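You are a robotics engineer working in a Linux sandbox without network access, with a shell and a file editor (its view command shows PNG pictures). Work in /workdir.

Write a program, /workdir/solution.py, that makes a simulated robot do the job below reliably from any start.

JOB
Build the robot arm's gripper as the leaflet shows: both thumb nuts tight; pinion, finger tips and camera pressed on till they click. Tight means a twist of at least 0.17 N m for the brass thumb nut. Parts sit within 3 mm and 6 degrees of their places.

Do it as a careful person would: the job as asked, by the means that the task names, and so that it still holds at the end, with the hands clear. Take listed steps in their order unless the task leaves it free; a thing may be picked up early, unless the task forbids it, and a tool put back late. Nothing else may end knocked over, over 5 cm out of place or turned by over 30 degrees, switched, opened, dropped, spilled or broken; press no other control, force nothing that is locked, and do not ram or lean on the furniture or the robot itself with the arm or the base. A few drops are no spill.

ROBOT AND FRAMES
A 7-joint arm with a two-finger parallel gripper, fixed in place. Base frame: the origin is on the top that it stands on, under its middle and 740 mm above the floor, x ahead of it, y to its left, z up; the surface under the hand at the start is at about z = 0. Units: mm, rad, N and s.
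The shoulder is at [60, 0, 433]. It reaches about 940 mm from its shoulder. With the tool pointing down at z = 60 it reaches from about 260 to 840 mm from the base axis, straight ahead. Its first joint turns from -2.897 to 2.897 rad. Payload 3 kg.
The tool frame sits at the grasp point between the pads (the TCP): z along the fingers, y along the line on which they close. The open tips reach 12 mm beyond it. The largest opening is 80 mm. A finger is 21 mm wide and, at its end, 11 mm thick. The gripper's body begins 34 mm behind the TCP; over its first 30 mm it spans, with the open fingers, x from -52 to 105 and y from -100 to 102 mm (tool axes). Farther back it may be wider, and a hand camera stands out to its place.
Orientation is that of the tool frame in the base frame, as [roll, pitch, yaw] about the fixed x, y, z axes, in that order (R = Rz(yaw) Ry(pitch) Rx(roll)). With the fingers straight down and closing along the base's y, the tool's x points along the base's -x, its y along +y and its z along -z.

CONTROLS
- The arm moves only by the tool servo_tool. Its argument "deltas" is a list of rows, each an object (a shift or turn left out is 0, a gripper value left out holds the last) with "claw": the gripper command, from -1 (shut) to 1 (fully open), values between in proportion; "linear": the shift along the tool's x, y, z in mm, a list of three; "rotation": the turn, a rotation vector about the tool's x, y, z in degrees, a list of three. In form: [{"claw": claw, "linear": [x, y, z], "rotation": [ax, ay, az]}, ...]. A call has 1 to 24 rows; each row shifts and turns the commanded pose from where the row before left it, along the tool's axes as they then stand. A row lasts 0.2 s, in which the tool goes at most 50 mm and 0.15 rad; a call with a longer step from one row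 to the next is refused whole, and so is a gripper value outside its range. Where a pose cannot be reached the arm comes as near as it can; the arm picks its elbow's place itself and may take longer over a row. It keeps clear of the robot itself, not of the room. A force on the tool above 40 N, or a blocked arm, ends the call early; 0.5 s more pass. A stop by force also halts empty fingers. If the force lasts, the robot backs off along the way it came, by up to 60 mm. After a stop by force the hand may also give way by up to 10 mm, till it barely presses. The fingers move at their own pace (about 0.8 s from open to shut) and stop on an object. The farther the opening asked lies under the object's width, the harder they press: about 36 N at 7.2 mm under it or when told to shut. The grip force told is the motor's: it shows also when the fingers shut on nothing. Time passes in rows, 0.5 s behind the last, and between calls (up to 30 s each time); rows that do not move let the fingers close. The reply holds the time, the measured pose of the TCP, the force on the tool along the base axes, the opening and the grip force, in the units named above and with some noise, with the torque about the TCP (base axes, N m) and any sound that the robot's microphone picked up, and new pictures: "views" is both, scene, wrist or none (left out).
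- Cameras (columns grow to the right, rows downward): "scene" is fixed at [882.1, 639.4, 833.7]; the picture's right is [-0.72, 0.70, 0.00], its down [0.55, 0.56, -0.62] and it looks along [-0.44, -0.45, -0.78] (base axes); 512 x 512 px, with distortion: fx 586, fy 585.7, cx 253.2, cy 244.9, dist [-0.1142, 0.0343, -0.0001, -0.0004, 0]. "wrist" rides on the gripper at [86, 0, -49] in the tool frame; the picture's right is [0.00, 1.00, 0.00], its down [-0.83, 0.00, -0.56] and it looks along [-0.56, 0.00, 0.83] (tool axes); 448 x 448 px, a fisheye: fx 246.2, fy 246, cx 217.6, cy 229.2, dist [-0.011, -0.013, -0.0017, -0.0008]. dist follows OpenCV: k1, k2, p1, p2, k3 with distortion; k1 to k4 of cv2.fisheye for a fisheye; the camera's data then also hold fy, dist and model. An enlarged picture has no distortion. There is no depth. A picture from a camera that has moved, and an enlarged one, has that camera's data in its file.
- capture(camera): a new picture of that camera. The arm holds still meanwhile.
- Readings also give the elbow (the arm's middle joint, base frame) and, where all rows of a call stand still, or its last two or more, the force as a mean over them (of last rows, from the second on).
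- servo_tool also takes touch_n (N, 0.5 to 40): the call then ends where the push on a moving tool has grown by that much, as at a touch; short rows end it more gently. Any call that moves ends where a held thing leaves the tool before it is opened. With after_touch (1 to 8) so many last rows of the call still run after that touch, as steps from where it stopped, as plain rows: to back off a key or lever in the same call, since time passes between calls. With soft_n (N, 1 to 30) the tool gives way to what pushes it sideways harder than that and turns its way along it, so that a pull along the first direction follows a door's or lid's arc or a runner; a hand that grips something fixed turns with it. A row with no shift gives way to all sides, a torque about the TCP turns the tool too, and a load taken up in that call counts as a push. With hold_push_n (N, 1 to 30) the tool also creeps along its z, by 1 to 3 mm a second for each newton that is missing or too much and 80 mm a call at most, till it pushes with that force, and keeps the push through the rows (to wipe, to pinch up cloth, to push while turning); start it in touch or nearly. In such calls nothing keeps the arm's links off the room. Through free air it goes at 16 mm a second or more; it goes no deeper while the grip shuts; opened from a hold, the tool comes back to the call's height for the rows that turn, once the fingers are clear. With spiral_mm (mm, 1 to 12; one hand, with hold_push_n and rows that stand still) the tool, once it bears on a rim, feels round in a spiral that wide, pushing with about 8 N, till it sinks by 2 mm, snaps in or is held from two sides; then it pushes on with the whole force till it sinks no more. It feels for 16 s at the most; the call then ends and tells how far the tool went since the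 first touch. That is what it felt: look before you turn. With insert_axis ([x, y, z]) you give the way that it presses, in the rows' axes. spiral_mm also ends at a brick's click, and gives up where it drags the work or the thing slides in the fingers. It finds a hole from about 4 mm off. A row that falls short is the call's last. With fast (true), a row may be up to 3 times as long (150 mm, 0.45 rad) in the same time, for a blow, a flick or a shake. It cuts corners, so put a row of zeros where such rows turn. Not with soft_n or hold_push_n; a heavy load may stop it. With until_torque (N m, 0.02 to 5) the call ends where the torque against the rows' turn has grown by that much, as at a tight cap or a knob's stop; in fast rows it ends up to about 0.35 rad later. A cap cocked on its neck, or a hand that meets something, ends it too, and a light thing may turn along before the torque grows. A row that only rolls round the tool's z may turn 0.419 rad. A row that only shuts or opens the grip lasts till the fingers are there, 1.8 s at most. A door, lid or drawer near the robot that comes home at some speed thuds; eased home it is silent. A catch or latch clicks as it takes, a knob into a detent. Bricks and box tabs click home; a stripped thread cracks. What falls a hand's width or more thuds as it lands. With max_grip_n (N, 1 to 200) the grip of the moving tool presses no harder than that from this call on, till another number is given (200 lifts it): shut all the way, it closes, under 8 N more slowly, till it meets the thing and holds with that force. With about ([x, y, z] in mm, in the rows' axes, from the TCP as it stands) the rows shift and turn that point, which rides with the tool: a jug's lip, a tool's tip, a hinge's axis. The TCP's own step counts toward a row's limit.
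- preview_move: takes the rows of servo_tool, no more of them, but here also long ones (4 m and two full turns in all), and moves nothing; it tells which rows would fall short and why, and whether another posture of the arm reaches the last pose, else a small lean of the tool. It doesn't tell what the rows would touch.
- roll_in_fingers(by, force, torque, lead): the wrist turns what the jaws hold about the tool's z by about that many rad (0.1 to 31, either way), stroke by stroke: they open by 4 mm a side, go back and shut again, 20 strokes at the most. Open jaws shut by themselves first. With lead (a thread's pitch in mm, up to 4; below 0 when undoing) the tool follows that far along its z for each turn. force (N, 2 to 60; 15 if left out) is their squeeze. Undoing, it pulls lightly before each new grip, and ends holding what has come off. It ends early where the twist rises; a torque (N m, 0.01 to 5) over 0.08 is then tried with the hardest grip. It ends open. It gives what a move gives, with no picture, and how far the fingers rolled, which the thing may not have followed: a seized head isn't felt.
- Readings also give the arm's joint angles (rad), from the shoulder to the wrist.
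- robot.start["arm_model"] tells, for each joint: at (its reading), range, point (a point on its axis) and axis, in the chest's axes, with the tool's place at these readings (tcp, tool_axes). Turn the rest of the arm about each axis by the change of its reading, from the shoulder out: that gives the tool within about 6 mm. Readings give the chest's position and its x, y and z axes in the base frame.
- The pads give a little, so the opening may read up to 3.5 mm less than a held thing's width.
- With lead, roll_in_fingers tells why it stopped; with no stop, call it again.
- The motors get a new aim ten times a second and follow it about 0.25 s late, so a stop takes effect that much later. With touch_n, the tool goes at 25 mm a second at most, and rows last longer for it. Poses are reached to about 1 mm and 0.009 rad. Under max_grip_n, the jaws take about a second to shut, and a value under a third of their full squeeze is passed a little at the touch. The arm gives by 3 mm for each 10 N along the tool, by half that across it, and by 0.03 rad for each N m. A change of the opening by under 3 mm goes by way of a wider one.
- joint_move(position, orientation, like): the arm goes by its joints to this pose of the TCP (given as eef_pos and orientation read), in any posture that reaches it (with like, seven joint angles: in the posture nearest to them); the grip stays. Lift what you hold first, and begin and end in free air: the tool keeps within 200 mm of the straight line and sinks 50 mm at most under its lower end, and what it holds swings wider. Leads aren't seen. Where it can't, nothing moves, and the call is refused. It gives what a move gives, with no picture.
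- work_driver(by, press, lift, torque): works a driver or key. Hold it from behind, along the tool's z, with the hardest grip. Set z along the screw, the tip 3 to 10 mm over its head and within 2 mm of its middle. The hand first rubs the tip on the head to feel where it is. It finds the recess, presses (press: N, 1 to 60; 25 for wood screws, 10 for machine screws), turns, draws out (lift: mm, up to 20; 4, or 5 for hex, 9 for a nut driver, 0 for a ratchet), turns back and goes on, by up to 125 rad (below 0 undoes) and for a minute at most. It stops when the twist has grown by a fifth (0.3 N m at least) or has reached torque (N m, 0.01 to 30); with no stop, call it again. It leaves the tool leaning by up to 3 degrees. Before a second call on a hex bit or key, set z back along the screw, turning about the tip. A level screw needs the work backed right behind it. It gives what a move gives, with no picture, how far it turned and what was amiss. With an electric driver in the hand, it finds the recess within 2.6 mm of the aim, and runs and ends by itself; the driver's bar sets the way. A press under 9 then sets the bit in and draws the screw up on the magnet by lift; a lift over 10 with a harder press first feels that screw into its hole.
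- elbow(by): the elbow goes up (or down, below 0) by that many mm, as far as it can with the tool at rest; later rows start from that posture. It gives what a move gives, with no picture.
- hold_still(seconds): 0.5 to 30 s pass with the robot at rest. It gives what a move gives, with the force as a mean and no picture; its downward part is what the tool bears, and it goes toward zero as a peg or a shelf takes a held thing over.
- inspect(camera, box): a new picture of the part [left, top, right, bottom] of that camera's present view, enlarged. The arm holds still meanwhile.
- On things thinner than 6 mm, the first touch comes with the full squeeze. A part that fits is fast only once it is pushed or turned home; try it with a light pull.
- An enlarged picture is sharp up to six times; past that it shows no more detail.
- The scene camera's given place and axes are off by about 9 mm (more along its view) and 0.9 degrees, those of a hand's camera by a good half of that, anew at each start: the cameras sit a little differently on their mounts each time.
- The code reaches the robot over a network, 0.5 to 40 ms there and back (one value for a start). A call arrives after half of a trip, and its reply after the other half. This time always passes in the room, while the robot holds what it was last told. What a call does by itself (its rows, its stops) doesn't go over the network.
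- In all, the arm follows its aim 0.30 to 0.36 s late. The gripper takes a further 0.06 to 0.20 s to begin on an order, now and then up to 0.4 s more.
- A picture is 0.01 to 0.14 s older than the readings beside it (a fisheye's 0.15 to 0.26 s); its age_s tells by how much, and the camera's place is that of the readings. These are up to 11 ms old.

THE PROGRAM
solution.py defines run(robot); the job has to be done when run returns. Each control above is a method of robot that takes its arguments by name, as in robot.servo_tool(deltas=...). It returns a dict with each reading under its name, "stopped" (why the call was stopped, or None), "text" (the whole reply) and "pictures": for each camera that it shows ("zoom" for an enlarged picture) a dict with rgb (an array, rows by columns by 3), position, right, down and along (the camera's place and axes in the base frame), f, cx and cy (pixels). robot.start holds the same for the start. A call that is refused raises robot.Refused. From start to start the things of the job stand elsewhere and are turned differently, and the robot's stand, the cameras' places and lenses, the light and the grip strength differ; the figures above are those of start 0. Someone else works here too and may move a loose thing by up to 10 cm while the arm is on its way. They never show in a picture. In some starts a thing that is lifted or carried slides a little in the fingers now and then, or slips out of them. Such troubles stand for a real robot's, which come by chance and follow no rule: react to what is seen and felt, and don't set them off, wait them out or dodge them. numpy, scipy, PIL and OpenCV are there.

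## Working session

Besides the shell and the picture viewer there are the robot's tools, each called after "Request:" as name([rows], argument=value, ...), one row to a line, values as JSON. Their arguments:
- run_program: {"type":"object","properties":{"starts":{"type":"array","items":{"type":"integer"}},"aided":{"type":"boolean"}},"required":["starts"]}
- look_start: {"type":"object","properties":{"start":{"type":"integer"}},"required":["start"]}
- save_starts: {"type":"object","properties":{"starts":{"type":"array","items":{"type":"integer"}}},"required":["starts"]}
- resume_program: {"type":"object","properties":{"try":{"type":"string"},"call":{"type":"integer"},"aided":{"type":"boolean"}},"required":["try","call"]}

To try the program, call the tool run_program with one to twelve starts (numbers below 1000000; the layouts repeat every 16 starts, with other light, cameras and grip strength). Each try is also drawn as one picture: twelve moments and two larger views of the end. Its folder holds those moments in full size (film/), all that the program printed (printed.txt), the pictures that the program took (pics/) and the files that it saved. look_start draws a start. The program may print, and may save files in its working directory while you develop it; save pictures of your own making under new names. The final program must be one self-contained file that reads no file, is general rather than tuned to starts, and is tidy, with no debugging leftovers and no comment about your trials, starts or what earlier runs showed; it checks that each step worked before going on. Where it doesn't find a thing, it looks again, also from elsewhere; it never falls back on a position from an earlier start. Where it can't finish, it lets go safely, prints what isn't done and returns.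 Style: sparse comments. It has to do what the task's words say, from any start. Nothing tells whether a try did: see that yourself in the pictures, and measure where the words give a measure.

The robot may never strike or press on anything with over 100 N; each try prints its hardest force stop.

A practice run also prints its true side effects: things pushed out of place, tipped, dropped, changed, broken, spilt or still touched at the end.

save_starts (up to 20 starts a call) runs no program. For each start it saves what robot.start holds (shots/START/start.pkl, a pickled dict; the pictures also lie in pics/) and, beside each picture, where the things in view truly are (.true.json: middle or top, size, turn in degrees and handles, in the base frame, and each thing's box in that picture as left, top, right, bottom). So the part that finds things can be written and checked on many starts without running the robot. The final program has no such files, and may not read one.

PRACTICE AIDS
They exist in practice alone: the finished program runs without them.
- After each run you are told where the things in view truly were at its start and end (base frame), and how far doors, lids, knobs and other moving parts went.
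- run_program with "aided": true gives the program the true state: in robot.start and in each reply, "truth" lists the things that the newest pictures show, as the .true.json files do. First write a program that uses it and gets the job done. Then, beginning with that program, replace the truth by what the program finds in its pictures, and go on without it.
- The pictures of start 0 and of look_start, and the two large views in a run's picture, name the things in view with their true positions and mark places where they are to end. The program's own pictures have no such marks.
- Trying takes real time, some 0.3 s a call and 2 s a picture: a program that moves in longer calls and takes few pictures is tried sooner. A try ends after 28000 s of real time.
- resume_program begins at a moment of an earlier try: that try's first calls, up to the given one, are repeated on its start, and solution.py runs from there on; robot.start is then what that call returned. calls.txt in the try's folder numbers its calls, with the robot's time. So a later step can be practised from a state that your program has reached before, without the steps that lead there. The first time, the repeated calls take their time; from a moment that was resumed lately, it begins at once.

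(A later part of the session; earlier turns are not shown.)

```bash
cd /workdir; ls -d runs/* 2>/dev/null | tail -8; ls; d=$(ls -d */033* 2>/dev/null); echo $d; for f in $(find . -path '*033*' -name say.txt); do echo $f; grep -E "tight|seated|DROP|^held|^close" $f | cut -c1-170 | head -48; done | head -120
```

```text
runs/029_start9
runs/030_start9
runs/031_start9
runs/032_start9
runs/033_start16
runs/033_start20
runs/033_start21
runs/033_start26
dev
pics
runs
shots
solution.py
start0
tmp
runs/033_start16 runs/033_start20 runs/033_start21 runs/033_start26
./runs/033_start20/say.txt
./runs/033_start26/say.txt
close [-0.   0.8] -0.002 0.98
held [-0.4  0.1 -0.2] [ 0.004 -0.002 -0.013] 0.92 w 19.1 20.000000000000004
seated [1.2 0.5] -0.008 0.75 [(array([-10.1,  -0. ,  30.6]), 179.0, 0)]
close [-0.   0.1] -0.0 0.99
held [-0.4  0.1  0.8] [-0.001 -0.002  0.001] 0.99 w 34.2 35.11211303843566
DROPPED 119.2 [180.3   2.7 110.1] F [-0.2 -0.5 -0.4] w 0.1 stopped in row 3: the held thing left the tool; th
close [0.4 0. ] 0.001 0.99
held [ 0.   0.1 -0.1] [-0.001  0.002 -0.001] 0.97 w 34.1 35.11211303843566
seated [0.4 0.1] -0.004 1.0 [(array([-0.1,  0. , 52.6]), -158.0, 0)]
close [-0.2  0.1] -0.004 0.0
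close [-0.3  0.1] -0.0 0.98
held [-0.2 -0.  -0.3] [-0.    -0.002  0.   ] 0.98 w 14.6 16.0
seated [0.2 0.2] -0.002 0.96 [(array([ 1.9, 12. , 63.6]), 0.0, 0)]
close [-0.1 -0.7] 0.0 0.98
held [-0.3 -0.2  0.4] [-0.     0.     0.006] 0.97 w 9.1 10.000000000000005
seated [-0.2  0.9] -0.018 0.78 [(array([ -3.1, -12. ,  63.6]), -180.0, 0)]
close [0.6 0.1] -0.015 0.81
held [ 0.6 -1.9  0.7] [-0.204 -0.002  0.212] 1.0 w 29.7 28.000000000000004
close [0.1 0. ] -0.0 0.86
held [ 0.4  0.2 -0.5] [-0.     0.     0.001] 0.88 w 26.9 28.000000000000004
seated [-0.1  0.1] -0.001 0.56 [(array([-1.1,  0. , 67.6]), 0.0, 0)]
close [0.6 0.1] -0.004 0.91
held [-0.1  0.1 -0.6] [-0.002 -0.002 -0.002] 0.92 w 23.5 24.11541419909833
tight 28.7 [0.19, 0.22, 0.2, 0.18, 0.21, 0.12, 0.07, 0.11, 0.15, 0.26, 0.22, 0.33] 571.4 [ 0.  45.9 78.1] F [ 0.1 -0.8  0.1] w 23.7
seated [-1.2 -0.4] 0.01 0.88 [(array([-0.2, 46. , 71.6]), -160.0, 0)]
close [-0.7  0. ] 0.01 0.9
held [-0.5 -0.2  0.2] [ 0.002 -0.002  0.   ] 0.91 w 24.0 24.20753116362942
tight 28.9 [0.21, 0.18, 0.21, 0.19, 0.24, 0.37] 785.8 [  0.6 -45.7  78.9] F [ 0.4 -2.2  0.9] w 23.6
seated [-0.7 -0.4] 0.012 0.77 [(array([ -0.1, -46. ,  71.6]), -155.0, 0)]
close [ 0.7 -0.1] -0.007 1.0
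held [-2.2  0.   1.2] [-0.004 -0.003 -0.   ] 0.66 w 14.3 15.000000000000002
close [-1.  -0.3] -0.007 0.85
held [ 1.3  0.1 -0.2] [-0.004  0.002 -0.005] 0.6 w 14.4 15.000000000000005
seated [0.4 0.2] 0.001 0.85 [(array([38.9,  0. , 90.6]), 0.0, 0)]
close [ 0.6 -0.4] -0.014 0.79
held [0.7 0.1 0. ] [ 0.001  0.001 -0.002] 0.56 w 19.5 20.0
close [ 0.5 -0.8] -0.014 0.8
held [0. 0. 0.] [0. 0. 0.] 0.49 w 19.6 20.0
seated [1.7 0.6] 0.001 0.79 [(array([-37.1,   1. ,  90.6]), 0.0, 0)]
close [0.  0.1] -0.062 0.7
held [-3.2  0.2  0.9] [-0.011  0.006 -0.05 ] 0.77 w 17.6 18.000000000000007
close [0.1 0.2] -0.019 0.78
held [-0.8  0.1 -0.1] [-0.002  0.002  0.018] 0.57 w 16.9 18.000000000000004
seated [-0.3  0.2] 0.02 0.84 [(array([49.8, 48.1, 48.6]), 91.0, 0)]
./runs/033_start16/say.txt
close [0.3 0.4] 0.004 0.95
held [-0.2 -0.4 -0.8] [ 0.002 -0.     0.011] 0.99 w 19.2 20.000000000000004
seated [-0.5 -0.3] 0.012 0.81 [(array([-10.2,   0.1,  30.5]), -179.0, 0)]
close [0.1 0.1] -0.002 0.99
held [ 0.5 -0.1 -1. ] [ 0.004  0.002 -0.   ] 0.9 w 33.9 35.30720336045177
seated [-0.3  0.4] 0.005 0.98 [(array([-0.2,  0.1, 52.5]), -45.0, 0)]
close [0.6 0.2] -0.0 0.91
held [ 0.5 -0.1 -0.1] [-0.    -0.003  0.005] 0.94 w 15.4 16.0
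seated [ 0.7 -0.1] 0.005 0.93 [(array([ 2.8, 12.1, 63.5]), 0.0, 0)]
close [ 0.5 -0.1] -0.004 1.0
held [-0.4 -0.4 -0.7] [0.002 0.001 0.006] 0.96 w 9.2 10.000000000000004
close [-0.2 -0.1] -0.002 0.99
held [ 0.3 -0.3  0.5] [ 0.006  0.    -0.003] 0.99 w 9.2 10.000000000000005
seated [-0.1  0.7] -0.01 0.8 [(array([ -2.1, -10.9,  63.5]), 180.0, 0)]
close [0.8 0.5] -0.001 0.84
held [0. 0. 0.] [0. 0. 0.] 0.0 w 26.9 28.0
close [ 0.8 -0.4] -0.001 0.95
held [-0.5 -0.   0.5] [ 0.002 -0.002  0.002] 0.83 w 27.0 28.000000000000004
seated [ 0.8 -0.3] -0.002 0.6 [(array([-0.2,  0.1, 67.5]), 0.0, 0)]
close [ 0.5 -0.1] -0.003 0.89
held [-0.1 -0.1 -0. ] [ 0.     0.    -0.015] 0.96 w 23.5 24.207531163629415
tight 24.8 [0.16, 0.13, 0.14, 0.06, 0.02, 0.16, 0.19, 0.21, 0.25, 0.26, 0.3] 533.1 [-0.3 46.  78.1] F [-1.1  0.5  0.6] w 23.5
seated [-1.1  0.1] -0.023 0.86 [(array([-0.2, 46.1, 71.5]), -61.0, 0)]
close [0.1 0.4] 0.029 0.93
held [ 1.   0.2 -0.7] [-0.005  0.004  0.017] 0.76 w 23.4 24.299999999999997
close [0.2 0.5] -0.01 0.89
held [-0.7  0.   0.3] [-0.002 -0.002 -0.023] 0.9 w 24.1 24.11541419909833
NOT tight 24.7 [0.06, 0.14, 0.12, 0.17, 0.25, 0.24, 0.22, 0.24, 0.23, 0.17, 0.21, 0.16] 780.5 [  0.2 -46.   78.6] F [0.  0.3 0.4] w 24.1
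NOT tight 24.7 [0.13, 0.07, 0.08, 0.15, 0.19, 0.29, 0.17, 0.16, 0.15, 0.16, 0.09, 0.04] 792.9 [ -0.  -46.   78.5] F [-0.2  0.5 -0.3] w 23.7
NOT tight 25.0 [0.04, 0.14, 0.17, 0.2, 0.19, 0.24, 0.18, 0.19, 0.14, 0.11, 0.02, 0.1] 823.3 [ -0.1 -46.   78.4] F [ 0.6  0.4 -0.4] w 23.3
tight 24.6 [0.21, 0.28, 0.26, 0.23] 828.0 [ -0.  -46.   78.4] F [-0.3 -0.8  0.1] w 23.8
seated [-0.7 -0.2] 0.041 0.92 [(array([ -0.1, -45.9,  71.5]), -52.0, 0)]
close [-0.1 -0.1] 0.016 0.91
held [0. 0. 0.] [0. 0. 0.] 0.48 w 19.5 20.0
seated [-0.3  0.2] 0.009 0.87 [(array([37.8,  0.1, 90.5]), -180.0, 0)]
close [-0.1  0. ] -0.005 1.0
close [ 0.1 -0.1] -0.008 1.0
close [ 0.1 -0.4] -0.005 1.0
close [-0.1 -0.4] -0.007 0.89
held [-0.2 -0.2  0.1] [ 0.    -0.001 -0.005] 0.7 w 18.7 20.0
close [ 0.1 -0.1] -0.021 0.79
held [0. 0. 0.] [0. 0. 0.] 0.49 w 19.6 20.0
seated [-0.3 -0.1] -0.0 0.8 [(array([-38.2,   0. ,  90.5]), 0.0, 0)]
close [-0.1  0.2] -0.002 0.73
held [ 0.1 -0.3 -0.7] [-0.001  0.004  0.069] 0.5 w 17.0 18.000000000000004
close [0.1 0. ] -0.016 0.75
held [-0.9 -0.1  0.1] [ 0.001  0.    -0.039] 0.61 w 17.0 18.000000000000004
seated [ 0.  -0.1] -0.034 0.8 [(array([49.8, 48.1, 48.5]), -92.0, 0)]
./runs/033_start21/say.txt
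held [0. 0. 0.] [0. 0. 0.] 0.0 w 14.3 15.000000000000002
close [-0.7 -0. ] -0.0 0.97
held [-0.9 -0.  -0.3] [-0.006  0.002 -0.007] 0.88 w 18.8 20.000000000000004
close [ 0.8 -0.1] 0.003 0.95
held [-1.2  0.1  0.5] [ 0.002 -0.     0.003] 0.93 w 19.6 20.000000000000004
seated [0.8 0.3] 0.003 0.74 [(array([-10.1,   0. ,  30.5]), -180.0, 0)]
close [ 0.4 -0.1] 0.001 0.99
held [-0.5  0.1  0.2] [-0.    -0.001 -0.   ] 0.85 w 34.4 35.11211303843566
seated [0.5 0.6] -0.0 1.0 [(array([ 0.9,  0. , 52.5]), 113.0, 0)]
close [0.4 0.2] -0.0 0.95
held [-0.7  0.2 -0.5] [0.002 0.003 0.006] 0.97 w 15.1 16.0
seated [ 0.4 -0. ] 0.002 0.96 [(array([ 2.9, 11. , 63.5]), 0.0, 0)]
close [ 0.5 -0.4] -0.001 0.97
held [-1.  -0.2  0.4] [-0.002 -0.    -0.006] 0.95 w 9.4 10.000000000000005
seated [0.8 1. ] -0.017 0.69 [(array([ -2.1, -12. ,  63.5]), -179.0, 0)]
close [0.2 0.1] 0.006 0.98
held [ 0.5 -0.2 -0.3] [-0.002 -0.001  0.003] 0.92 w 37.0 37.00000000000001
close [0.6 0.6] 0.002 0.88
held [-1.1  0.8  0.1] [ 0.     0.002 -0.   ] 0.83 w 27.2 28.000000000000004
DROPPED 414.3 [201.4 -40.3 129.8] F [-0.2  0.2  0.2] w 0.2 stopped: the held thing left the tool; the command
close [0.9 0.4] 0.002 0.71
held [-0.3  0.4 -0.6] [-0.002  0.     0.002] 0.85 w 27.1 28.000000000000004
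seated [1.  0.6] 0.011 0.49 [(array([-0.1,  0. , 67.5]), 0.0, 0)]
close [0.7 0.2] -0.015 0.88
```

```bash
cd /workdir; grep -E "tight|stroke" runs/033_start21/say.txt | cut -c1-150 | head -60; ls runs/033_start21; grep -n -B1 -A2 "left the tool" runs/033_start21/spy.txt runs/033_start26/spy.txt | cut -c1-420
```

```text
stroke 0.02 498.7 [ 0.1 45.2 83.8] F [ 1.4 -4.6 -0.5] w 23.7
stroke 0.04 516.9 [-0.1 45.8 82.9] F [ 0.  -0.4 -0.7] w 24.1
stroke 0.02 534.5 [ 0.  46.  81.9] F [ 0.1  0.7 -0.1] w 24.0
stroke 0.02 553.1 [ 0.  45.8 82.1] F [0.1 0.4 1.1] w 24.6
stroke -0.03 570.7 [-0.2 46.2 80.7] F [1.1 0.  0.5] w 24.0
stroke 0.00 589.0 [-0.1 46.1 79.9] F [ 1.   1.1 -1.4] w 24.2
stroke 0.00 606.9 [ 0.1 45.9 78.8] F [ 0.3 -0.3  0.4] w 24.3
stroke 0.04 624.6 [-0.1 45.8 78.2] F [ 0.5 -0.9  0.5] w 23.9
stroke 0.01 642.5 [-0.1 45.8 78.1] F [ 0.3  0.1 -0.2] w 23.7
NOT tight 20.2 [0.14, 0.2, 0.26, 0.15, 0.15, 0.13, 0.11, 0.08, 0.06, 0.0, 0.11, 0.14] 663.4 [ 0.3 46.  78.1] F [ 2.1 -1.4  0. ] w 23.4
NOT tight 20.4 [0.31, 0.13, 0.15, 0.16, 0.12, 0.15, 0.08, -0.08, 0.14, 0.16, 0.16, 0.18] 675.6 [-0.1 45.9 78.1] F [ 1.3  0.8 -1.1] w 23.7
stroke 0.01 683.8 [-0.1 45.8 78.1] F [-0.2 -0.2 -0.1] w 24.1
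NOT tight 20.2 [0.06, 0.19, 0.17, 0.17, 0.16, 0.14, 0.1, 0.05, 0.07, 0.01, 0.08, 0.18] 704.6 [ 0.5 46.  78.2] F [-0.6 -0.6  0.6] w 23.5
NOT tight 20.3 [0.24, 0.19, 0.14, 0.1, 0.07, 0.08, 0.05, 0.05, 0.11, 0.16, 0.22, 0.13] 716.2 [-0.2 45.6 78.1] F [1.  0.8 0.5] w 23.9
stroke 0.09 725.5 [-0.2 45.6 78.1] F [ 0.7 -1.4  1.4] w 24.0
NOT tight 20.2 [0.12, 0.08, 0.04, -0.03, 0.15, 0.17, 0.16, 0.22, 0.17, 0.06, 0.1, 0.09] 746.7 [ 0.2 45.5 78.1] F [1.1 0.7 0.4] w 24.0
NOT tight 19.8 [0.01, 0.03, 0.08, 0.2, 0.23, 0.17, 0.18, 0.15, 0.13, 0.08, 0.03, 0.01] 758.4 [-0.1 45.4 78.1] F [ 0.4  0.  -0.2] w 23.5
stroke 0.12 766.6 [-0.2 45.6 78.1] F [ 0.2 -0.6 -0.1] w 24.0
NOT tight 20.3 [0.06, 0.07, 0.03, 0.04, 0.1, 0.14, 0.17, 0.18, 0.16, 0.16, 0.05, 0.07] 788.0 [ 0.1 45.5 78.1] F [-0.3  0.9  0.2] w 23.7
NOT tight 19.5 [0.06, 0.05, 0.13, 0.16, 0.24, 0.16, 0.12, 0.12, 0.12, 0.05, 0.05, 0.02] 799.8 [ 0.  45.3 78.1] F [-0.3  1.   1. ] w 23.7
stroke 0.00 808.1 [-0.2 45.9 78.1] F [0.1 1.  0. ] w 23.9
NOT tight 19.8 [0.21, 0.18, 0.13, 0.11, 0.1, 0.12, 0.06, 0.05, 0.13, 0.2, 0.25, 0.21] 829.2 [ 0.  45.6 78.1] F [0.1 0.3 0.7] w 23.7
NOT tight 19.9 [0.15, 0.13, 0.14, 0.06, 0.03, 0.04, 0.14, 0.21, 0.24, 0.15, 0.17, 0.14] 840.8 [ 0.  45.4 78.1] F [ 0.  -1.2  0.1] w 24.1
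stroke 0.10 849.9 [-0.1 45.8 78.1] F [ 0.8 -0.1  0.6] w 23.9
NOT tight 20.3 [0.18, 0.15, 0.07, 0.05, 0.01, 0.1, 0.15, 0.21, 0.15, 0.17, 0.13, 0.11] 871.1 [ 0.3 45.4 78.3] F [ 0.  -0.3  0.6] w 24.0
NOT tight 19.9 [0.12, 0.05, 0.07, 0.11, 0.18, 0.18, 0.17, 0.16, 0.16, 0.1, 0.09, 0.04] 883.0 [-0.1 45.5 78.3] F [ 0.   0.  -0.9] w 23.9
stroke 0.06 891.2 [-0.1 45.9 78.1] F [ 0.3 -0.3 -0.5] w 24.1
NOT tight 20.0 [0.21, 0.22, 0.18, 0.14, 0.14, 0.09, 0.05, 0.08, 0.1, 0.12, 0.19, 0.16] 912.3 [ 0.  45.5 78.1] F [-0.1 -0.9 -0.8] w 23.7
NOT tight 20.1 [0.16, 0.15, 0.1, 0.1, 0.05, 0.01, 0.12, 0.18, 0.14, 0.21, 0.15, 0.14] 924.1 [-0.1 45.5 78.1] F [-0.6 -0.3 -0.4] w 24.1
stroke 0.02 932.3 [-0.1 46.  78.1] F [-0.2  0.   0.4] w 24.1
NOT tight 19.6 [0.15, 0.19, 0.17, 0.11, 0.1, 0.08, 0.06, 0.04, -0.04, 0.14, 0.18, 0.27] 953.2 [ 0.  45.9 77.8] F [-1.  -1.   0.7] w 23.5
NOT tight 20.3 [0.17, 0.17, 0.13, 0.14, 0.06, 0.05, 0.04, 0.11, 0.23, 0.22, 0.17, 0.19] 965.0 [ 0.2 45.6 77.8] F [-0.2  0.4 -0.1] w 23.8
!! Stopped: a thumb nut does not get tight.
calls.txt
film
film.png
log.pkl
pics
printed.txt
say.txt
solution.py
spy.txt
runs/033_start21/spy.txt-275-275 servo_tool {} rows=2 | time: 387.8 | eef_pos: [655.3, 144.3, 30.7] | orientation: [3.14, -0.762, -1.667] | contact_force: [-0.2, 0.5, 1.4] | moment: [-0.01, 0.0, -0.04] | grip_width: 27.0 | grasp_force: 0.0 | joint angles: [0.637, 1.133, -0.288, 1.456, -0.428, 1.051, -0.714] | joints allow a turn about the tool's z of: [3.316, -3.142]
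runs/033_start21/spy.txt:276:276 servo_tool {'touch_n': 3} rows=4 | time: 388.8 | eef_pos: [655.4, 144.4, 27.9] | orientation: [3.14, -0.762, -1.667] | contact_force: [-0.8, -0.5, 0.3] | moment: [-0.02, 0.02, 0.01] | grip_width: 0.2 | grasp_force: 14.5 | joint angles: [0.635, 1.14, -0.288, 1.449, -0.429, 1.051, -0.712] | joints allow a turn about the tool's z of: [3.316, -3.142] | stopped in row 3: the held thing lef
runs/033_start21/spy.txt-277-277 servo_tool {'max_grip_n': 200} rows=1 | time: 390.2 | eef_pos: [655.4, 144.4, 27.9] | orientation: [3.14, -0.762, -1.667] | contact_force: [-0.1, -0.3, 0.3] | mean force: [0.02, -0.09, 0.01] | moment: [0.01, 0.01, -0.01] | grip_width: 49.3 | grasp_force: 0.0 | joint angles: [0.635, 1.14, -0.286, 1.449, -0.429, 1.051, -0.712] | joints allow a turn about the tool's z of: [3.316, -3.142]
runs/033_start21/spy.txt-278-278 servo_tool {} rows=2 | time: 391.3 | eef_pos: [656.3, 165.4, 50.3] | orientation: [3.14, -0.762, -1.667] | contact_force: [0.4, 0.6, 0.3] | moment: [-0.01, -0.02, 0.0] | grip_width: 49.3 | grasp_force: 0.1 | joint angles: [0.656, 1.107, -0.278, 1.436, -0.421, 1.103, -0.716] | joints allow a turn about the tool's z of: [3.316, -3.142]
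--
runs/033_start21/spy.txt-296-296 servo_tool {} rows=4 | time: 413.4 | eef_pos: [651.3, 99.6, 129.1] | orientation: [-3.142, 0.002, 3.035] | contact_force: [-0.1, -1.1, -0.7] | moment: [0.01, -0.02, -0.01] | grip_width: 0.2 | grasp_force: 15.3 | joint angles: [0.188, 0.649, -0.021, 1.998, 0.026, 0.492, 0.257] | joints allow a turn about the tool's z of: [2.443, -4.538]
runs/033_start21/spy.txt:297:297 joint_move {'position': [448.99339128103, 139.1114760307953, 130.0], 'like': [0.34465190444738214, 0.3399754578912749, -0.0005211124345607355, 2.645256851382059, -0.0006457956209214284, 0.1544060248359873, 0.3445638226947043], 'orientation': [3.1411853071795868, 0.0020000000000000018, -3.141539339150058]} rows=0 | time: 414.3 | eef_pos: [651.5, 99.7, 129.3] | orientation: [-3.142, 0.0
runs/033_start21/spy.txt-298-298 joint_move {'position': [704.8474159571798, 136.30155708039075, 244.74789698663682], 'like': [0.20875684794256738, 0.5549886704807244, 3.226839888879693e-06, 1.780208503313096, -8.528184272364263e-05, 0.8064327048381407, 0.2374201287479137], 'orientation': [-3.1415926535897927, 0.0, 3.112807971514924]} rows=0 | time: 415.6 | eef_pos: [704.7, 136.5, 245.0] | orientation: [3.141, 0.0, 3
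runs/033_start21/spy.txt-299-299 hold_still {'seconds': 0.5} rows=0 | time: 416.7 | eef_pos: [704.7, 136.4, 245.0] | orientation: [3.141, 0.002, 3.114] | contact_force: [-0.1, 0.5, 0.1] | mean force: [0.07, -0.14, 0.26] | moment: [-0.04, 0.03, -0.03] | grip_width: 0.2 | grasp_force: 16.3 | joint angles: [0.211, 0.555, -0.003, 1.78, 0.003, 0.805, 0.234]
--
runs/033_start26/spy.txt-83-83 servo_tool {} rows=3 | time: 117.0 | eef_pos: [678.9, 142.6, 33.5] | orientation: [-3.141, -0.002, -3.002] | contact_force: [0.6, -0.4, 0.4] | moment: [0.03, 0.0, -0.02] | grip_width: 34.2 | grasp_force: 29.3 | joint angles: [0.22, 0.949, 0.005, 1.738, -0.012, 0.456, 0.094] | joints allow a turn about the tool's z of: [2.443, -4.363]
runs/033_start26/spy.txt:84:84 servo_tool {} rows=3 | time: 119.2 | eef_pos: [680.4, 142.5, 109.5] | orientation: [-3.141, 0.003, -3.002] | contact_force: [-0.2, -0.5, -0.4] | moment: [-0.02, 0.0, 0.02] | grip_width: 0.1 | grasp_force: 21.2 | joint angles: [0.218, 0.77, 0.009, 1.831, -0.012, 0.539, 0.094] | joints allow a turn about the tool's z of: [2.443, -4.363] | stopped in row 3: the held thing left the tool; th
runs/033_start26/spy.txt-85-85 servo_tool {} rows=1 | time: 120.2 | eef_pos: [680.4, 142.3, 110.4] | orientation: [-3.141, 0.003, -3.002] | contact_force: [0.1, -0.2, 0.2] | moment: [0.02, 0.0, 0.01] | grip_width: 0.1 | grasp_force: 21.2 | joint angles: [0.216, 0.766, 0.009, 1.831, -0.012, 0.541, 0.093] | joints allow a turn about the tool's z of: [2.443, -4.363]
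runs/033_start26/spy.txt-86-86 joint_move {'position': [759.3915406867214, 149.0745209110666, 231.61312640275924], 'like': [0.21009636058059475, 0.7402239687064861, -4.238907769828065e-05, 1.4953347694059365, -0.00010157329709037942, 0.9060739625906823, 0.07126199878106677], 'orientation': [-3.141592653589793, 0.0, -3.0027721000370917]} rows=0 | time: 121.6 | eef_pos: [759.3, 149.4, 231.6] | orientation: [-3.141, 0.0
```

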